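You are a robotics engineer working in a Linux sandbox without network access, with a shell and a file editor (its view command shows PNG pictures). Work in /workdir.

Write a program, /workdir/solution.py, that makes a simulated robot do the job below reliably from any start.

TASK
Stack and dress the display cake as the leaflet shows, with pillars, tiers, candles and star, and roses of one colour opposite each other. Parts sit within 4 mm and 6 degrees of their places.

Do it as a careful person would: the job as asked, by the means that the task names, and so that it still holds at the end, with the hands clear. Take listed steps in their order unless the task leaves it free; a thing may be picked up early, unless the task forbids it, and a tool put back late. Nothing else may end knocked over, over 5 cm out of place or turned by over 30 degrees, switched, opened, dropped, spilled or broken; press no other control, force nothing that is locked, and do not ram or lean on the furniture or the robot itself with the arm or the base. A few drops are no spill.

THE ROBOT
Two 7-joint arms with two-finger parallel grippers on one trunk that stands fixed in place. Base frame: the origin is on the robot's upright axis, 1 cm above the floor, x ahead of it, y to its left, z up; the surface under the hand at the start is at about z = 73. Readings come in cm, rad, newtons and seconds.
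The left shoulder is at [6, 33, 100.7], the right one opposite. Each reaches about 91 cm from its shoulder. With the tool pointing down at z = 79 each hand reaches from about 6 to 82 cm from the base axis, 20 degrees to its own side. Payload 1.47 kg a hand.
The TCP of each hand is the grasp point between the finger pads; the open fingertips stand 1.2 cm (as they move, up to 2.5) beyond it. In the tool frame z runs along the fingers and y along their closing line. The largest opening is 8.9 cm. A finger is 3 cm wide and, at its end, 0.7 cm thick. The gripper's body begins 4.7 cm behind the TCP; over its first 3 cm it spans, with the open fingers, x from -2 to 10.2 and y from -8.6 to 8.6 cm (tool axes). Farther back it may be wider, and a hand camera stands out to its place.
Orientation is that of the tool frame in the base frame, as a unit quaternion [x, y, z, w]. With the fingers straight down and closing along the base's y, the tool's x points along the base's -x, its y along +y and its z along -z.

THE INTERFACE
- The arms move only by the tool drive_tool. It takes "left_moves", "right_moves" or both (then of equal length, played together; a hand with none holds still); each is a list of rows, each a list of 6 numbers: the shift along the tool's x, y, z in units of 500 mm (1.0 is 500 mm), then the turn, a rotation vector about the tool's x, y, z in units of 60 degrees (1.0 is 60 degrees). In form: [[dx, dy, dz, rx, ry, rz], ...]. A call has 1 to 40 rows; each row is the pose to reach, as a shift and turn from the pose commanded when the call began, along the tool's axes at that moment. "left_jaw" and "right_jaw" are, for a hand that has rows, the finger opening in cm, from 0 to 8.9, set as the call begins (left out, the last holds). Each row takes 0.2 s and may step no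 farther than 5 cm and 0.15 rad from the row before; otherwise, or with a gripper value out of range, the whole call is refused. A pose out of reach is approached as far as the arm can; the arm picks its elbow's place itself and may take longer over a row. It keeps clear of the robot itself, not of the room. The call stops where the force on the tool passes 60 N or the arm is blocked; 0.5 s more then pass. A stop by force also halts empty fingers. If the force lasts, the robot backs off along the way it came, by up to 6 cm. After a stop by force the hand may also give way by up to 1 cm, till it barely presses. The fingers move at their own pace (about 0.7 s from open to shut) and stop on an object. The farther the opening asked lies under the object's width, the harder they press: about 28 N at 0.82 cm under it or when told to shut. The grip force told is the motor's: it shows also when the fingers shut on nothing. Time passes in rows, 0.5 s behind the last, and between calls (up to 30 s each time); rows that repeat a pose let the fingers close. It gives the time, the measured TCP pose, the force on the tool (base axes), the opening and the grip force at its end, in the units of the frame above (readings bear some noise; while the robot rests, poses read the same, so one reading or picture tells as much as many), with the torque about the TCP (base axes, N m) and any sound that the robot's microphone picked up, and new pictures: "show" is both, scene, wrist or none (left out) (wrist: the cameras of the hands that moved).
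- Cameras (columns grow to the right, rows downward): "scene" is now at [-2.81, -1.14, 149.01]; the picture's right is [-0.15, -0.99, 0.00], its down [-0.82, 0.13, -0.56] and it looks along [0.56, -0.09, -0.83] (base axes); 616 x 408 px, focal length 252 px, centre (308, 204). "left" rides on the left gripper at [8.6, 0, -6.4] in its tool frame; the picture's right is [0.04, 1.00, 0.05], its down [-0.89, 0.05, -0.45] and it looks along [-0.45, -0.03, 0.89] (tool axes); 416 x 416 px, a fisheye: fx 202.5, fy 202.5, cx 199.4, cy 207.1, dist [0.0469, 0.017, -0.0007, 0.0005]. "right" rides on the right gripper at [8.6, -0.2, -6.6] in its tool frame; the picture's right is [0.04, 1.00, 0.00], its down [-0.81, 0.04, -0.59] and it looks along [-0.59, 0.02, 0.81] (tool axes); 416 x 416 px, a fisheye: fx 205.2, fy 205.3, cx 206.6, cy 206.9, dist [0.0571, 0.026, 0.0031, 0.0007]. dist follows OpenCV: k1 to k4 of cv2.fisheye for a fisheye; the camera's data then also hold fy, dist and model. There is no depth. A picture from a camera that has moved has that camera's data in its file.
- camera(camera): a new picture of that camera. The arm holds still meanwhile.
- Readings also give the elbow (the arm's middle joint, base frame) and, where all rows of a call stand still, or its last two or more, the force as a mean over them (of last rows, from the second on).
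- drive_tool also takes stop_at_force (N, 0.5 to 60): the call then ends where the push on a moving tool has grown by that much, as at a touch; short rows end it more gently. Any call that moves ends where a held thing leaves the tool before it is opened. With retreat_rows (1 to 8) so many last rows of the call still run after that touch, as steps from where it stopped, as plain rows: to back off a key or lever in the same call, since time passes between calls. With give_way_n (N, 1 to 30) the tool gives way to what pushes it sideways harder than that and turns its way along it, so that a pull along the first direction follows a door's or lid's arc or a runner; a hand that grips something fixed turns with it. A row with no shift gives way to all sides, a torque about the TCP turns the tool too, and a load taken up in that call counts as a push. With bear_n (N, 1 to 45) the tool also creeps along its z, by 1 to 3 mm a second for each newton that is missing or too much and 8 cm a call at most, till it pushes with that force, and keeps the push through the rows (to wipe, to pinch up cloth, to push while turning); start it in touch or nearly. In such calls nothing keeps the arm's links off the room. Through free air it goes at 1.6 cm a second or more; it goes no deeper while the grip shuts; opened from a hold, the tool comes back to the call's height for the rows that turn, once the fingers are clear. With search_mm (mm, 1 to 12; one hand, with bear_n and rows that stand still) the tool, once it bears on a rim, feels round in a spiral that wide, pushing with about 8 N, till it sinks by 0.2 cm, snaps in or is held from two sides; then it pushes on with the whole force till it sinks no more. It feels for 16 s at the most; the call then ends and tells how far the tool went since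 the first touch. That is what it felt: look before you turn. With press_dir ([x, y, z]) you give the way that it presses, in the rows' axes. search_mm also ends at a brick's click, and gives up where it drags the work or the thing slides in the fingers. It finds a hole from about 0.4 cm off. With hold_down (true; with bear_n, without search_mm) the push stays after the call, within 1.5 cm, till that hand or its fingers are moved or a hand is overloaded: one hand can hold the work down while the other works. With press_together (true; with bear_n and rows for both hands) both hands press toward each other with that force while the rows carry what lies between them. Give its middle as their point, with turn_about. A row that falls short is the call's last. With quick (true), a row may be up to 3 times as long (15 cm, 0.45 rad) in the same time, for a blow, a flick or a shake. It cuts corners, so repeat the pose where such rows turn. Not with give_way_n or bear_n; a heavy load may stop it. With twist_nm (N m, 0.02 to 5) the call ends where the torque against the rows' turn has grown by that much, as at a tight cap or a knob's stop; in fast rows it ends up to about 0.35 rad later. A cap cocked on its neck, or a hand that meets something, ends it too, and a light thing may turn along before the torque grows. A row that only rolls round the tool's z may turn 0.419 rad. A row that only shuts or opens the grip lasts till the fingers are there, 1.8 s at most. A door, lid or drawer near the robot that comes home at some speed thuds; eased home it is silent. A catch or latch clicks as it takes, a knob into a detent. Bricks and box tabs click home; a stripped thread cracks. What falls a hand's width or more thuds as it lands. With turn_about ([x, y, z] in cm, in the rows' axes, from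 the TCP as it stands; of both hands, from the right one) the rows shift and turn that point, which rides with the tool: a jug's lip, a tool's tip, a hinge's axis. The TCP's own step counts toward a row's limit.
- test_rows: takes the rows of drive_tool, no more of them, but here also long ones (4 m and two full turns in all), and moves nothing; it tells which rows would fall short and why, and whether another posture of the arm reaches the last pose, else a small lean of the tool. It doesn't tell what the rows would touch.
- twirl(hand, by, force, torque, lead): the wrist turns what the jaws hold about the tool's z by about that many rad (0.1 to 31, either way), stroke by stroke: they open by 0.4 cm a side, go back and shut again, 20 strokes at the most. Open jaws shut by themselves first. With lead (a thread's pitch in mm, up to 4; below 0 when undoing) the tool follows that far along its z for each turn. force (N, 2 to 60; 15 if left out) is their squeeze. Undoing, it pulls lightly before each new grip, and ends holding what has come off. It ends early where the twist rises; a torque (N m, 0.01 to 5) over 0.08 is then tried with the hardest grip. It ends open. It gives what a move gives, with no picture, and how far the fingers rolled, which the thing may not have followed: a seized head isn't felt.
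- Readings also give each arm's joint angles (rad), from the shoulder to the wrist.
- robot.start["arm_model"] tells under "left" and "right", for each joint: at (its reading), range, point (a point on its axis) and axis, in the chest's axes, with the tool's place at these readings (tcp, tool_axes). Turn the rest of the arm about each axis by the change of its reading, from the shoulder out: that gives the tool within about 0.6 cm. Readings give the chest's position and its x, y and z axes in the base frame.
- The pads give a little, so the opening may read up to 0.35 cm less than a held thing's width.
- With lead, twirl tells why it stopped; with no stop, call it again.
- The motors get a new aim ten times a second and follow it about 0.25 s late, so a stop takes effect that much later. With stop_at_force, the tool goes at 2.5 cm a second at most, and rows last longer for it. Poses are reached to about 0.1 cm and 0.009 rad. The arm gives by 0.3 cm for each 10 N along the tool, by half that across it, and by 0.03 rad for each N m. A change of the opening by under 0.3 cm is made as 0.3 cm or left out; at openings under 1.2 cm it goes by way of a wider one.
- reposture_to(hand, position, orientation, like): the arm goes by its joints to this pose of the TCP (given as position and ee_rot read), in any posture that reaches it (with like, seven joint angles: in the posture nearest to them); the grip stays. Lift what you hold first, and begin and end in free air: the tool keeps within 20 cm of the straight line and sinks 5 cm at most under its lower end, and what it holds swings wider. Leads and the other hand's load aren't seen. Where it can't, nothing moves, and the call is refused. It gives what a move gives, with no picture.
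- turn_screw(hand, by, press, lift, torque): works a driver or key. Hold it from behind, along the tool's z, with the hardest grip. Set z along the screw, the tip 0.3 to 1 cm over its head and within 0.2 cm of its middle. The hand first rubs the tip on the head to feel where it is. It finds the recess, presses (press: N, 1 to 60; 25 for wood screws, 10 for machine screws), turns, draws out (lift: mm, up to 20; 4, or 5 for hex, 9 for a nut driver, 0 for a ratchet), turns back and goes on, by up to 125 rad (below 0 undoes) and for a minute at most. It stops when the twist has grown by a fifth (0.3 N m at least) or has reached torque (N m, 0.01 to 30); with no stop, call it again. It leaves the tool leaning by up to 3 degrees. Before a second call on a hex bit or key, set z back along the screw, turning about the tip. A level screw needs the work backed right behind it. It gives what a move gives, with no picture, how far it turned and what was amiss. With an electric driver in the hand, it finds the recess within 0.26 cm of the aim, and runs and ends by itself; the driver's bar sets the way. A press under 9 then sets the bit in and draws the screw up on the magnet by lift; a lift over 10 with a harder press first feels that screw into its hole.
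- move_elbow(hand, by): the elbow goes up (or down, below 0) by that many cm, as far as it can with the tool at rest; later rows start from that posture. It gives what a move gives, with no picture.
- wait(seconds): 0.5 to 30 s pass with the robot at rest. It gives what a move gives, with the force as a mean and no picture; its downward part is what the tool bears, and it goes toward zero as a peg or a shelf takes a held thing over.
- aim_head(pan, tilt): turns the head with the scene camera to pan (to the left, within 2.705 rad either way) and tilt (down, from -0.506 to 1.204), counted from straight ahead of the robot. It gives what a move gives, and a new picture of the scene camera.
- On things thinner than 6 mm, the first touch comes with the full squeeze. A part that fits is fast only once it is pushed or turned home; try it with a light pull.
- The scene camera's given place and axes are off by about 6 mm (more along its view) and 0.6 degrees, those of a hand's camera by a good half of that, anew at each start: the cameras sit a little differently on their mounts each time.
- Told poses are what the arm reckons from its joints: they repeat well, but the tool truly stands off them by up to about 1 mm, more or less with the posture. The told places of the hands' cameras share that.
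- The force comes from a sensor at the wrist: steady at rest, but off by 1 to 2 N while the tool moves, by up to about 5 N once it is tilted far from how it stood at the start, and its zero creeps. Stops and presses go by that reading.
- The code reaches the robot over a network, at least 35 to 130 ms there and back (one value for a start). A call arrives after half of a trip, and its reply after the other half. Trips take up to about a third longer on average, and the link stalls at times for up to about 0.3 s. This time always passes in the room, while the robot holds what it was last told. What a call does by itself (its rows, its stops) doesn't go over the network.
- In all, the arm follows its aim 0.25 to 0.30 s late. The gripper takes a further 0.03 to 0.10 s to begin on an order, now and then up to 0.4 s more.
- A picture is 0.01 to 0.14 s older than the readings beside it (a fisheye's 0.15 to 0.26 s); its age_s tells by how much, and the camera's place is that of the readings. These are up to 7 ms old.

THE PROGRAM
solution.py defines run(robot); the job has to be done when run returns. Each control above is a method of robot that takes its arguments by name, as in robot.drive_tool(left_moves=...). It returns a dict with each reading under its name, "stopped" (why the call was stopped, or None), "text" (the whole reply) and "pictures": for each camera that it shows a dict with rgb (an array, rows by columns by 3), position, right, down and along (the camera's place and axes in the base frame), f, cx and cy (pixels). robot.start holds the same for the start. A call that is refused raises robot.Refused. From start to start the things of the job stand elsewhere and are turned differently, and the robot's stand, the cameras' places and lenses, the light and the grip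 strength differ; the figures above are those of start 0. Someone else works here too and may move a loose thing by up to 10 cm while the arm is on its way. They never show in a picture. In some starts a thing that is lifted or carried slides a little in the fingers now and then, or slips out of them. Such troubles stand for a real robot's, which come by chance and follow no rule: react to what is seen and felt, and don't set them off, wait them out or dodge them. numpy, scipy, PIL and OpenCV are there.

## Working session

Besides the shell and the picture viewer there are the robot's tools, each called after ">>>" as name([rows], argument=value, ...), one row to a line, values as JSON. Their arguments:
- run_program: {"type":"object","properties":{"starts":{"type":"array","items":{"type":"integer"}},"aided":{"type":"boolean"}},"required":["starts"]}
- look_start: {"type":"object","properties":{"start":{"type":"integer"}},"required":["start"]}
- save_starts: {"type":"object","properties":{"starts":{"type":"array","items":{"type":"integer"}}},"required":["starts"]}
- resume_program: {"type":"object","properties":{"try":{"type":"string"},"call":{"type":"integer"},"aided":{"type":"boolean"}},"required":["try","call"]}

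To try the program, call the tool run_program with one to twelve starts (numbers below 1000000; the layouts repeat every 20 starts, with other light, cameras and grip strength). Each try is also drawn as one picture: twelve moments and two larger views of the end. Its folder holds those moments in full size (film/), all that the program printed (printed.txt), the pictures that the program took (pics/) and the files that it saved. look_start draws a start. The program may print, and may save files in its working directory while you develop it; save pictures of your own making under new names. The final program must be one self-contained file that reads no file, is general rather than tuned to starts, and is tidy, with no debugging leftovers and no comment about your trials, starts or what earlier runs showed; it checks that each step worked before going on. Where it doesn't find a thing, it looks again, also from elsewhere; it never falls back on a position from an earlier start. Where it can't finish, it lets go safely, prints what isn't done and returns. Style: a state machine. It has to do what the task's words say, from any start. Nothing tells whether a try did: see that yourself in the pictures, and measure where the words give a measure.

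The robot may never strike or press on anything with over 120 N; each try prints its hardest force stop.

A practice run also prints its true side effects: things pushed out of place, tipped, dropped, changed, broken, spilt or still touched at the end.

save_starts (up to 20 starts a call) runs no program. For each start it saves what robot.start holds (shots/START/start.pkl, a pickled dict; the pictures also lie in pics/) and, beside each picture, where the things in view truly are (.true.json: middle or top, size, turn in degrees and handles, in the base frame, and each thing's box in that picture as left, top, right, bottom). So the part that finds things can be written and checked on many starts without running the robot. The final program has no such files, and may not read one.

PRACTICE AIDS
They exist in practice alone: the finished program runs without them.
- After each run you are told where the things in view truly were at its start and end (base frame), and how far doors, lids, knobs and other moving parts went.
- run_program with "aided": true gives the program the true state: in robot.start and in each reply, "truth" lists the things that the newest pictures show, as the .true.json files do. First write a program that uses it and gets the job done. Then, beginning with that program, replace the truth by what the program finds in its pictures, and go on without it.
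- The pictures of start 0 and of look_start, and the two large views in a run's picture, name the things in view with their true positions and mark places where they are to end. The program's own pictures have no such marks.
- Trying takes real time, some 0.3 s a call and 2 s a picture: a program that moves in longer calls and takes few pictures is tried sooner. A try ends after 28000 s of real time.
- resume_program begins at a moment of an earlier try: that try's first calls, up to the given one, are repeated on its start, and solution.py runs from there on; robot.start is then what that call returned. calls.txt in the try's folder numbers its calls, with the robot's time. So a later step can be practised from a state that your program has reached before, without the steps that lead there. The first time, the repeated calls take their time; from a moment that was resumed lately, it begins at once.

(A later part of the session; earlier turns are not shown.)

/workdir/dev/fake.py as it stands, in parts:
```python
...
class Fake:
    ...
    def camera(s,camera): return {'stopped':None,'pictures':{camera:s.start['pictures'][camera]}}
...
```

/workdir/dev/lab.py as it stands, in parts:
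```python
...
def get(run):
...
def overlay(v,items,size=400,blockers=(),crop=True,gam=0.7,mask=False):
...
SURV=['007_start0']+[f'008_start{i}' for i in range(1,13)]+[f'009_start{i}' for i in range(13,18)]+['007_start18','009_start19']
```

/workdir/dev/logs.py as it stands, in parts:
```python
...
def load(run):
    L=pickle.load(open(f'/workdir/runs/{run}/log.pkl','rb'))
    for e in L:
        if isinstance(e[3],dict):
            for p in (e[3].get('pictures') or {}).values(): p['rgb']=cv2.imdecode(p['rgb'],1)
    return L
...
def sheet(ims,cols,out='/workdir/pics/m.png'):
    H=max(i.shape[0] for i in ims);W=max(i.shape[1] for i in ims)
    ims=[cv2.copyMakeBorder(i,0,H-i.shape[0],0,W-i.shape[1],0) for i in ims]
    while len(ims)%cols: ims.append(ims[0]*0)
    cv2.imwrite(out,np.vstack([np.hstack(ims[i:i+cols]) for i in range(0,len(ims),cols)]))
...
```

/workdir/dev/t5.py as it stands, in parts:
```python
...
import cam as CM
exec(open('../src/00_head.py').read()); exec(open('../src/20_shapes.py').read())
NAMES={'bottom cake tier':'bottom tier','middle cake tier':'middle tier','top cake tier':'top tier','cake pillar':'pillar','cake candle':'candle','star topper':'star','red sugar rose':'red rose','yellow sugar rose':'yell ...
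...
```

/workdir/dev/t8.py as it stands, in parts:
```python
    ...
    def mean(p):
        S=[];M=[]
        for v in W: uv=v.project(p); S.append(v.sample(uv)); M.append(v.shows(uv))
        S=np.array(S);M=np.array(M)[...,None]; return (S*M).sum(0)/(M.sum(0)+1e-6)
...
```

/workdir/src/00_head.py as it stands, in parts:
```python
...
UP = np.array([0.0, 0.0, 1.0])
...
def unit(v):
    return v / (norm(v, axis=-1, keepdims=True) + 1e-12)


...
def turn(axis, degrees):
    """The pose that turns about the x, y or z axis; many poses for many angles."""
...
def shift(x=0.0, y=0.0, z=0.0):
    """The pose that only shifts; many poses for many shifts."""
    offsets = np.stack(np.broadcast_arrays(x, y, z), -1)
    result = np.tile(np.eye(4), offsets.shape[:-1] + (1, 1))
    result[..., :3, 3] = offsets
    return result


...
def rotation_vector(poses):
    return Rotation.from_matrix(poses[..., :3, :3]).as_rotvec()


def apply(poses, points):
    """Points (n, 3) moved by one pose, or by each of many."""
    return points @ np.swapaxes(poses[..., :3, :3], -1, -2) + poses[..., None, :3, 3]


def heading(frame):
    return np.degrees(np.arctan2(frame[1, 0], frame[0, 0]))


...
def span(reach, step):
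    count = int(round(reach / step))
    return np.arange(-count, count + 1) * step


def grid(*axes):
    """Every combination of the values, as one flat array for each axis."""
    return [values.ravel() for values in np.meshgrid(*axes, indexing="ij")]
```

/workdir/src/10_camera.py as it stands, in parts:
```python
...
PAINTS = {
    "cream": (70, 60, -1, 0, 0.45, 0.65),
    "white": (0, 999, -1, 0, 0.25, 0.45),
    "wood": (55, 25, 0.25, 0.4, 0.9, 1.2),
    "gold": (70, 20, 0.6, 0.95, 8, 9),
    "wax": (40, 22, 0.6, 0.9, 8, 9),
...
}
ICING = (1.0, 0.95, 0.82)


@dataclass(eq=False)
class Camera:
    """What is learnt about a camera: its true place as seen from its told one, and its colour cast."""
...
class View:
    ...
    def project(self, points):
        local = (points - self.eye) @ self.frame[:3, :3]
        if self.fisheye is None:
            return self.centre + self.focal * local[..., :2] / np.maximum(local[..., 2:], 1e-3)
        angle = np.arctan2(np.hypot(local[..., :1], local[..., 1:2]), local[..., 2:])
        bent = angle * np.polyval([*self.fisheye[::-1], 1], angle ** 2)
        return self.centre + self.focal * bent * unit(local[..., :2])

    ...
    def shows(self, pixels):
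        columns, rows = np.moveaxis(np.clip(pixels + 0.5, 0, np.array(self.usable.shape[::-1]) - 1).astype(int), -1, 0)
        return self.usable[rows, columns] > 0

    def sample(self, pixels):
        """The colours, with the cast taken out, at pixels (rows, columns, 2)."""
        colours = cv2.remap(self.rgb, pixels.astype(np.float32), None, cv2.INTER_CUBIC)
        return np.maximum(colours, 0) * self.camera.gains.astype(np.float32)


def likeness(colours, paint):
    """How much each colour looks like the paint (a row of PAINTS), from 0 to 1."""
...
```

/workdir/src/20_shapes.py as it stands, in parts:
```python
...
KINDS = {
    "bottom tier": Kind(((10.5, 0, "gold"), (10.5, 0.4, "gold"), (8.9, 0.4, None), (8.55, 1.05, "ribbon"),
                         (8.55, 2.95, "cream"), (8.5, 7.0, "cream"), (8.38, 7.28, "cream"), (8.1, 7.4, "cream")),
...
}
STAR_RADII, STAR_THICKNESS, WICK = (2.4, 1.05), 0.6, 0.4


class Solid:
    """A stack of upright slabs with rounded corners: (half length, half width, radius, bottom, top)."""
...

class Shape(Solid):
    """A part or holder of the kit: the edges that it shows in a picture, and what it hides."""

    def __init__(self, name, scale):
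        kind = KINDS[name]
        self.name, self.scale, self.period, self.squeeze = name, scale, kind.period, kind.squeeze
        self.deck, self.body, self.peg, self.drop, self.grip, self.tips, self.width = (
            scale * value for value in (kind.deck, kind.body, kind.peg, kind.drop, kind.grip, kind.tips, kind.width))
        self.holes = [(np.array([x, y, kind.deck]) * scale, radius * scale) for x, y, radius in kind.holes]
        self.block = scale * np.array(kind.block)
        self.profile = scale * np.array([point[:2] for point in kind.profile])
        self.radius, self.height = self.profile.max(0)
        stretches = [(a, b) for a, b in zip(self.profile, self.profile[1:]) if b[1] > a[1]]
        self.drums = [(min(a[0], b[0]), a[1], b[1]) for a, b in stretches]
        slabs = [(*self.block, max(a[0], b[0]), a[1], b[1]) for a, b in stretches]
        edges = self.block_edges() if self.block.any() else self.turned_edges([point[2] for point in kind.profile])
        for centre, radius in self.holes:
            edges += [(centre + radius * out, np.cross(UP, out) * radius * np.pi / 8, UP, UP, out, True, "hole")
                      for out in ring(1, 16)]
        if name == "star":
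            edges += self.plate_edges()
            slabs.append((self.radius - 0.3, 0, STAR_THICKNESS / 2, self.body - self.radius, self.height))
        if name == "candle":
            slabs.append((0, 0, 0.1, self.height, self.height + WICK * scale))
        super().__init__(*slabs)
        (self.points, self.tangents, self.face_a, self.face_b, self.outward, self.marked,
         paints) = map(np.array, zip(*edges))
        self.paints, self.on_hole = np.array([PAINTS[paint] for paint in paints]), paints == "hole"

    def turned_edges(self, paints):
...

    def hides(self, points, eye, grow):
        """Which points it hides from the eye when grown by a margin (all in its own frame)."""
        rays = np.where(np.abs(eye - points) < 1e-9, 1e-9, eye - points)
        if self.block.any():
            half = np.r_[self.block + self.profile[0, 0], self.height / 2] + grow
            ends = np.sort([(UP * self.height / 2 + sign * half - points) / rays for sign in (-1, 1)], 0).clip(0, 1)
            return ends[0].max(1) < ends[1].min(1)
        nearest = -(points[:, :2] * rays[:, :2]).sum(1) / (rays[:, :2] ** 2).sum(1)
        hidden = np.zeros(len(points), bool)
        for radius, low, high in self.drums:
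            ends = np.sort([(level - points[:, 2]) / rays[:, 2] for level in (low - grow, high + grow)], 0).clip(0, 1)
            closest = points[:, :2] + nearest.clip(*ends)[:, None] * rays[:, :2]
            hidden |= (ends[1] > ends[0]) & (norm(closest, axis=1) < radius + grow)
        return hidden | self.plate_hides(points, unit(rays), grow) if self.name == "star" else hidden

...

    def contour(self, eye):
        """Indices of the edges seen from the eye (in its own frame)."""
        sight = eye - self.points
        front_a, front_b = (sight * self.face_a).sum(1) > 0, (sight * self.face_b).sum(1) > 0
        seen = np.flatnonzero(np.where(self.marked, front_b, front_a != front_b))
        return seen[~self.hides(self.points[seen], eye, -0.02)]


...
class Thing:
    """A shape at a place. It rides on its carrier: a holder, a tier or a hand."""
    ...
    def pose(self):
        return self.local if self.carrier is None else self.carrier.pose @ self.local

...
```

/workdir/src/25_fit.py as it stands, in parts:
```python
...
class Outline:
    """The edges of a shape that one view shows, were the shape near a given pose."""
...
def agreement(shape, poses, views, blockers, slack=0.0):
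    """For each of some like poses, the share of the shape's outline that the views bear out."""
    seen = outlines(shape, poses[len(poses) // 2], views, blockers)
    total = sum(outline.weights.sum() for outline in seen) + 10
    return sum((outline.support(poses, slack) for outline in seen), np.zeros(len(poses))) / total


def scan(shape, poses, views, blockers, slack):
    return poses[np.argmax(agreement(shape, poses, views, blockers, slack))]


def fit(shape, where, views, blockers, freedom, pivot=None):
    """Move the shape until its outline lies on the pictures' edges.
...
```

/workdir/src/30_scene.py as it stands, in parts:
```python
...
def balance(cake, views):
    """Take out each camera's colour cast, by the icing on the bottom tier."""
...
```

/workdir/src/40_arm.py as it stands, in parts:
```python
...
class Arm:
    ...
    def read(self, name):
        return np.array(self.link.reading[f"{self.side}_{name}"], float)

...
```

```bash
cd /workdir && python - <<'E'
import re
p='src/20_shapes.py'; s=open(p).read()
s=s.replace('''        super().__init__(*slabs)
        (self.points, self.tangents, self.face_a, self.face_b, self.outward, self.marked,
         paints) = map(np.array, zip(*edges))
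        self.paints, self.on_hole = np.array([PAINTS[paint] for paint in paints]), paints == "hole"
''','''        super().__init__(slabs, edges)
''')
s=s.replace('''class Shape(Solid):
    """A part or holder of the kit: the edges that it shows in a picture, and what it hides."""
''','''class Figure(Solid):
    """A solid with edges: (point, tangent, both faces' normals, outward, always seen, paint)."""

    def __init__(self, slabs, edges):
        super().__init__(*slabs)
        (self.points, self.tangents, self.face_a, self.face_b, self.outward, self.marked,
         paints) = map(np.array, zip(*edges))
        self.paints, self.on_hole = np.array([PAINTS[paint] for paint in paints]), paints == "hole"

    def hides(self, points, eye, grow):
        """Which points it hides from the eye when grown by a margin (all in its own frame)."""
        return np.zeros(len(points), bool)

    def contour(self, eye):
        """Indices of the edges seen from the eye (in its own frame)."""
        sight = eye - self.points
        front_a, front_b = (sight * self.face_a).sum(1) > 0, (sight * self.face_b).sum(1) > 0
        seen = np.flatnonzero(np.where(self.marked, front_b, front_a != front_b))
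        return seen[~self.hides(self.points[seen], eye, -0.02)]


class Leaflet(Figure):
    """The card that leans back from its lower edge, with the cake drawn from above in a gold ring."""

    def __init__(self, width):
        self.face = turn("y", LEAFLET_LEAN) @ pose(rotation=width * np.array([[0, 0, -1], [-1, 0, 0], [0, 1, 0]]))
        axes, half = self.face[:3, :3], np.array([0.5, LEAFLET_HEIGHT / 2, 0])
        lines = [(half * (out + share * along + (0, 1, 0)), along * half / 20, out, "paper")
                 for out, along in zip(ring(1, 4), ring(1, 4, 0, 90)) for share in span(1, 1 / 20)]
        lines += [(PLAN_CENTRE + PLAN_RADIUS * out, along * PLAN_RADIUS * 0.25, out, "print")
                  for out, along in zip(ring(1, 60), ring(1, 60, 0, 90))]
        slabs = [(0.3, width / 2, 0, 0, 0)]
        super().__init__(slabs, [(axes @ point, axes @ along, axes[:, 2], axes[:, 2], axes @ out, True, paint)
                                 for point, along, out, paint in lines])
        self.width, (self.depth, _, self.height) = width, axes[:, 1] * LEAFLET_HEIGHT

    def distance(self, points):
        x, y, z = np.moveaxis(points, -1, 0)
        beyond = [points @ unit(self.face[:3, 2]), np.abs(y) - self.width / 2, z - self.height, x - self.depth]
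        return norm(np.maximum(np.array(beyond) - 0.5, 0), axis=0)


class Shape(Figure):
    """A part or holder of the kit."""
''')
s=s.replace('''    def hides(self, points, eye, grow):
        """Which points it hides from the eye when grown by a margin (all in its own frame)."""
        rays =''','''    def hides(self, points, eye, grow):
        rays =''')
i=s.rindex('    def contour(self, eye):'); j=s.index('@dataclass(eq=False)\nclass Thing')
s=s[:i].rstrip()+'\n\n\n'+s[j:]
s=s.replace('''STAR_RADII, STAR_THICKNESS, WICK = (2.4, 1.05), 0.6, 0.4
''','''STAR_RADII, STAR_THICKNESS, WICK = (2.4, 1.05), 0.6, 0.4
LEAFLET_LEAN = 27.5
LEAFLET_HEIGHT, PLAN_CENTRE, PLAN_RADIUS, PLAN_ROSES = 0.71, (0.335, 0.155, 0), 0.122, 0.083    # in leaflet widths
''')
open(p,'w').write(s)
p='src/10_camera.py'; s=open(p).read()
s=s.replace('''    "hole":''','''    "paper": (0, 999, -1, 0, 0.3, 0.5),
    "print": (68, 25, 0.25, 0.5, 8, 9),
    "hole":''')
open(p,'w').write(s)
E
cd dev && cat > t10.py <<'E'
from lab import *
import pickle
C=pickle.load(open('cals.pkl','rb'))
CELL=0.4
def plan_view(views,z):
    x,y=np.meshgrid(np.arange(15,100,CELL),np.arange(-62,42,CELL),indexing='ij'); P=np.stack([x,y,0*x+z],-1)
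    for v in views:
        uv=v.project(P); yield v.sample(uv),v.shows(uv)
ims=[]
for run in [SURV[i] for i in (0,3,8,11,15,18)]:
    L,V,cams=get(run)
    for h in cams: cams[h].mount,cams[h].gains=C[run][0][h].mount,C[run][0][h].gains
    z=C[run][1][2,3]
    for paint,h,pale in (('cream',4.6,1),('wood',2.6,1),('wood',4.4,1),('red',2.75,0),('yellow',2.75,0)):
        S=0;N=0
        for c,m in plan_view(V,z+h):
            l=likeness(c,PAINTS[paint])
            if pale: l=l*c.max(2)
            S=S+l*m; N=N+m
        im=S/(N+1); ims.append(cv2.cvtColor((255*(im*1.5).clip(0,1)).astype(np.uint8)[::-1,::-1],cv2.COLOR_GRAY2BGR))
    A=np.array([np.where(m[...,None],c,np.nan) for c,m in plan_view(V,z+2.75)]); ims.append((255*np.nan_to_num(np.nanmedian(A,0)).clip(0,1)).astype(np.uint8)[::-1,::-1,::-1])
logs.sheet(ims,6)
E
python t10.py 2>&1 | tail -3
```

```text
(no output)
```

View /workdir/pics/m.png

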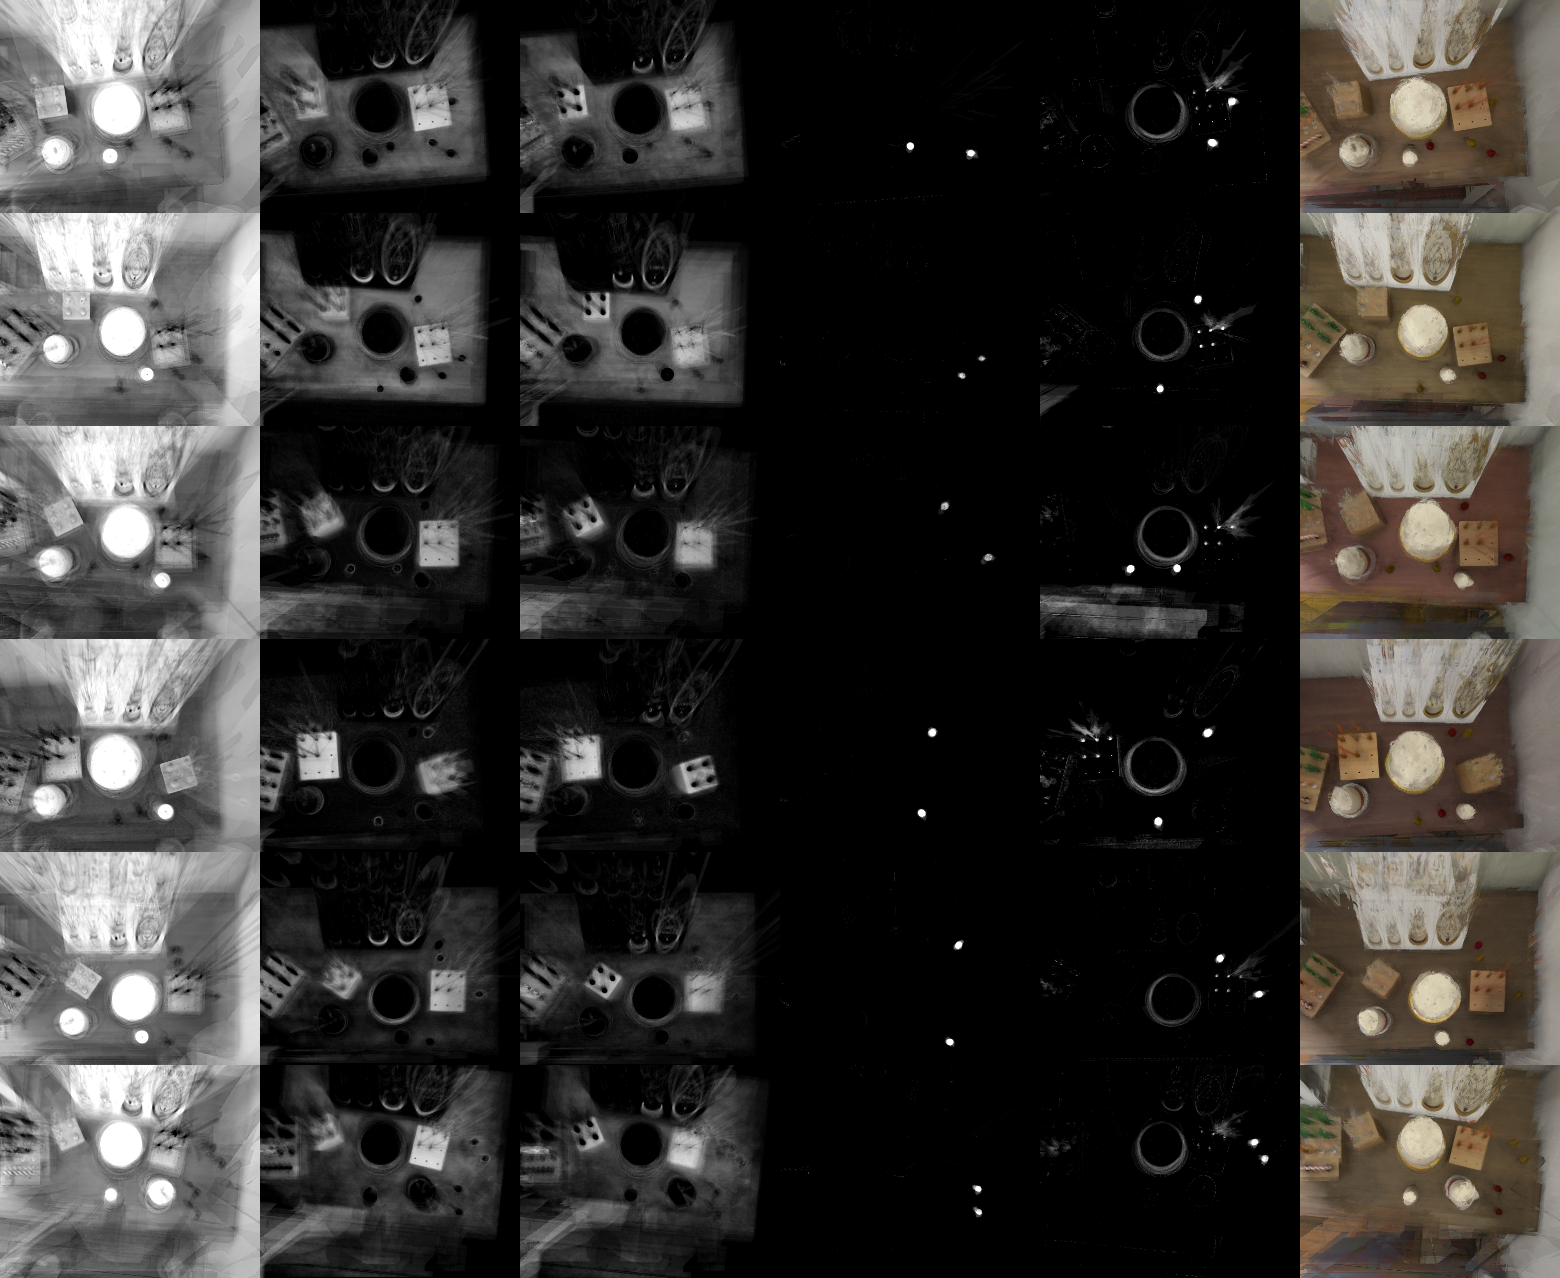

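```bash
cd /workdir && python - <<'E'
p='src/20_shapes.py'; s=open(p).read()
s=s.replace('''        self.radius, self.height = self.profile.max(0)
''','''        self.radius, self.height = self.profile.max(0)
        stretch = np.searchsorted(self.profile[:, 1], self.body - 0.01) - 1
        self.paint, self.girth = kind.profile[stretch][2], self.profile[stretch, 0] + self.block.mean()
''')
open(p,'w').write(s)
E
cat > src/27_find.py <<'E'
def hole_turn(shape, where, views, blockers):
    """The pose turned about its axis so that the shape's holes lie on the darkest spots."""
    poses = where @ turn("z", span(shape.period / 2, 1))
    centres = apply(poses, np.array([centre for centre, _ in shape.holes]))
    darkness = np.zeros(len(poses))
    for view in views:
        pixels = view.project(centres)
        seen = view.shows(pixels)
        for blocker in blockers + [Thing(shape, where)]:
            seen &= ~blocker.hides(centres.reshape(-1, 3) + 0.15 * UP, view.eye).reshape(seen.shape)
        light = np.log(view.sample(pixels).mean(2) + 0.04)
        darkness += (seen * (np.median(light, 0) - light).clip(0, 0.7)).sum(1)
    return poses[np.argmax(sum(np.roll(darkness, step) for step in range(-2, 3)))]


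def turned_to_fit(shape, where, views, blockers):
    """The pose turned about its axis to where the shape fits the views best."""
    if not shape.period:
        return where
    if shape.holes and not shape.block.any():
        return hole_turn(shape, where, views, blockers)
    offsets = shift(*grid(span(1.5, 0.5), span(1.5, 0.5))) if shape.block.any() else shift([0.0])
    poses = [offsets @ where @ turn("z", angle) for angle in np.arange(0, shape.period, 5)]
    scores = [agreement(shape, alike, views, blockers, 0.04 * shape.radius) for alike in poses]
    return np.vstack(poses)[np.argmax(scores)]


def located(shape, guess, views, blockers, reach):
    """An upright shape's pose within reach of a guess, and how well the views bear it out."""
    where = scan(shape, shift(*grid(span(reach, 0.25), span(reach, 0.25))) @ guess, views, blockers, 0.25)
    where = fit(shape, where, views, blockers, np.array([0.5, 0.5, 0, 0, 0, 0.05 * bool(shape.period)]))
    return where, agreement(shape, where[None], views, blockers)[0]


def blobs(paint, girth, level, views, centre, reach):
    """Points at a level, near a centre, where the views show a patch of the paint; the clearest first."""
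    cell = min(0.4, girth / 2)
    x, y = np.meshgrid(centre[0] + span(reach + 2 * girth, cell), centre[1] + span(reach + 2 * girth, cell))
    points = np.stack([x, y, np.full(x.shape, level)], -1)
    total, count = 0.0, 0.5
    for view in views:
        pixels = view.project(points)
        colours, seen = view.sample(pixels), view.shows(pixels)
        total += seen * likeness(colours, PAINTS[paint]) * (colours.max(2) if paint in PALE_PAINTS else 1)
        count += seen
    radii = np.hypot(*np.meshgrid(span(1.5 * girth + 0.5, cell), span(1.5 * girth + 0.5, cell)))
    inside, around = radii < girth, (radii > 1.1 * girth) & (radii < 1.5 * girth + 0.5)
    score = cv2.filter2D(total / count, -1, inside / inside.sum() - around / around.sum())
    peaks = (score >= cv2.dilate(score, inside.astype(np.uint8))) & (score > 0.01)
    peaks &= np.hypot(x - centre[0], y - centre[1]) < reach
    return points[peaks][np.argsort(-score[peaks])]


E
python - <<'E'
p='/workdir/src/10_camera.py'; s=open(p).read()
s=s.replace('ICING = (','PALE_PAINTS = ("cream", "white", "wood")\nICING = (')
open(p,'w').write(s)
E
cd dev && cat > t11.py <<'E'
from lab import *
import pickle
C=pickle.load(open('cals.pkl','rb'))
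for run in SURV:
    L,V,cams=get(run); P=C[run][1]; s=C[run][2]
    W=[v for v in V if v.tag=='over']; t0=time.time()
    sh=Shape('bottom tier',1.0)
    B=blobs('cream',sh.girth,74+7.4,W,(55,-5),35)[:3]
    res=[]
    for b in B:
        cake=Thing(sh,shift(b[0],b[1],74)); balance(cake,W)
        for sc in (0.92,0.96,1,1.04,1.08):
            S=Shape('bottom tier',sc)
            w=scan(S,shift(*grid(span(1.8,.6),span(1.8,.6),span(1.2,.6)))@cake.pose,W,[],0.5)
            w=fit(S,w,W,[],np.array([1,1,.7,0,0,0]))
            res.append((agreement(S,w[None],W,[],0.5)[0],sc,w))
    a,sc,w=max(res,key=lambda r:r[0])
    print(run,(B[0]-P[:3,3])[:2],np.array([r[0] for r in res]).reshape(-1,5).max(1),sc,round(s,3),(w-P)[:3,3],round(time.time()-t0,1))
E
python t11.py
```

```text
007_start0 [-2.7  -0.17] [0.51 0.22 0.26] 1.04 1.053 [-0.53  0.08  0.6 ] 2.5
008_start1 [0.46 0.32] [0.54 0.29 0.29] 0.96 0.964 [0.35 0.14 0.73] 2.1
008_start2 [-1.34 -0.11] [0.55 0.23 0.27] 0.96 0.957 [ 0.39  0.12 -0.24] 2.3
008_start3 [-1.75 -1.04] [0.59 0.23 0.27] 0.96 0.96 [ 0.22 -0.28 -0.1 ] 2.2
008_start4 [-1.9   0.46] [0.53 0.21 0.23] 0.96 0.956 [-0.6   0.94  0.11] 2.3
008_start5 [-0.52  0.23] [0.47 0.25 0.25] 0.96 0.962 [-0.06  0.29  0.47] 2.3
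008_start6 [-1.81 -0.12] [0.48 0.22 0.25] 0.96 0.958 [ 0.19  0.24 -0.44] 2.2
008_start7 [-0.61  0.04] [0.53 0.26 0.27] 1.04 1.057 [-0.31 -0.03  0.69] 2.1
008_start8 [-1.34  0.77] [0.51 0.22 0.25] 1.04 1.061 [-0.63  0.64  0.45] 2.2
008_start9 [-0.35  0.53] [0.53 0.25 0.24] 0.96 0.975 [ 1.06  0.58 -0.31] 2.2
008_start10 [-0.7   0.03] [0.52 0.24 0.21] 0.96 0.973 [0.25 0.25 0.52] 2.1
008_start11 [-0.41 -0.23] [0.76 0.27 0.27] 1.08 1.08 [-0.31 -0.33  0.57] 2.3
008_start12 [0.35 0.55] [0.56 0.23 0.27] 1.08 1.083 [ 0.16  0.07 -0.3 ] 2.1
009_start13 [ 0.33 -0.34] [0.66 0.31 0.26] 1 0.984 [ 0.34 -0.73  0.44] 2.2
009_start14 [-2.68 -0.31] [0.51 0.23 0.24] 1 1.01 [-0.4  -0.11 -0.03] 2.4
009_start15 [-0.06  0.26] [0.51 0.28 0.25] 0.96 0.964 [ 0.33 -0.28  0.36] 2.4
009_start16 [ 0.08 -0.25] [0.51 0.21 0.26] 1 0.98 [0.75 0.17 0.34] 2.4
009_start17 [-2.39 -0.01] [0.55 0.27 0.24] 1.08 1.071 [-0.45 -0.11  0.31] 2.2
007_start18 [-2.95  0.07] [0.43 0.23 0.27] 0.92 0.932 [-0.88  0.18  0.53] 2.4
009_start19 [-1.37 -0.69] [0.52 0.2  0.21] 1 0.979 [ 0.36 -0.31 -0.54] 2.3
```

```bash
cd /workdir/dev && cat > t12.py <<'E'
from lab import *
import pickle
C=pickle.load(open('cals.pkl','rb')); ims=[]
for run in SURV[:20:2]:
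    L,V,cams=get(run); P=C[run][1]; s=C[run][2]
    W=[v for v in V if v.tag=='over']; t0=time.time()
    cake=Thing(Shape('bottom tier',s),P); balance(cake,W)
    x,y=grid(np.arange(12,34),span(15,1)); res=[]
    for width in (39,41,43,45,47):
        F=Leaflet(width)
        poses=np.vstack([shift(*P[:3,3])@shift(x,y)@turn('z',a) for a in span(12,3)])
        w=scan(F,poses,W,[cake],0.7)
        w=fit(F,w,W,[cake],np.array([1,1,.5,0,0,.05]))
        res.append((agreement(F,w[None],W,[cake],0.4)[0],width,w))
    a,width,w=max(res,key=lambda r:r[0]); t1=time.time()-t0
    for h in cams: cams[h].mount,cams[h].gains=C[run][0][h].mount,C[run][0][h].gains
    H=[v for v in V if v.camera.name!='scene']; r2=[]
    for wd in width+span(2,.5):
        F=Leaflet(wd); w2=w.copy(); w2[2,3]=P[2,3]
        w2=scan(F,shift(*grid(span(1.5,.3),span(1.5,.3)))@w2,H,[cake],0.3)
        w2=fit(F,w2,H,[cake],np.array([1,1,.3,0,.03,.05])); r2.append((agreement(F,w2[None],H,[cake])[0],wd,w2))
    a2,wd,w2=max(r2,key=lambda r:r[0])
    print(run,np.array([r[0] for r in res]),width,(w-P)[:3,3],round(heading(w),1),round(t1,1),'|',round(a2,2),wd,(w2-P)[:3,3],round(heading(w2),1),np.degrees(rotation_vector(w2))[1].round(1))
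    v=max(H,key=lambda v:Outline(Leaflet(wd),w2,v,[cake]).weights.sum())
    ims.append(overlay(v,[(Leaflet(wd),w2)],380,[cake]))
logs.sheet(ims,5)
E
python t12.py
```

```text
007_start0 [0.55 0.61 0.64 0.59 0.37] 43 [16.81 -0.34  0.34] 7.6 2.5 | 0.98 44.5 [17.06 -0.33  0.39] 7.0 1.9
008_start2 [0.6  0.68 0.7  0.51 0.32] 43 [17.17  6.54 -0.56] 2.2 2.8 | 0.93 42.0 [16.03  6.14  0.43] 1.6 2.2
008_start4 [0.79 0.68 0.4  0.42 0.41] 39 [ 25.1  -10.63   0.42] 9.9 2.2 | 0.94 39.5 [ 26.07 -12.1    0.29] 9.6 1.5
008_start6 [0.61 0.51 0.74 0.68 0.51] 43 [18.47 -5.64  1.16] -5.6 2.1 | 0.68 43.0 [20.57 -5.06  0.75] -4.5 2.2
008_start8 [0.55 0.44 0.53 0.48 0.39] 39 [16.15  2.01  0.73] -0.8 2.3 | 0.71 41.0 [16.64  1.77  0.55] -1.3 2.4
008_start10 [0.58 0.69 0.71 0.51 0.39] 43 [23.95 -9.2  -0.82] 12.5 2.7 | 0.83 42.0 [21.95 -9.45  0.4 ] 12.2 2.1
008_start12 [0.6  0.61 0.69 0.77 0.62] 45 [ 16.62 -12.4   -0.78] -3.3 2.8 | 0.89 44.0 [ 15.37 -12.66   0.43] -2.9 1.7
009_start14 [0.55 0.71 0.73 0.51 0.41] 43 [17.75 -3.79 -0.18] -3.9 2.4 | 0.96 42.5 [18.23 -3.94  0.42] -2.1 1.5
009_start16 [0.58 0.56 0.44 0.29 0.28] 39 [20.64  1.69  0.  ] 3.9 2.3 | 0.88 39.5 [19.8   2.14  0.35] 4.1 1.8
007_start18 [0.52 0.48 0.5  0.67 0.6 ] 45 [13.15 -2.03  0.62] -8.5 2.2 | 0.95 45.0 [14.22 -1.99  0.51] -8.5 1.7
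```

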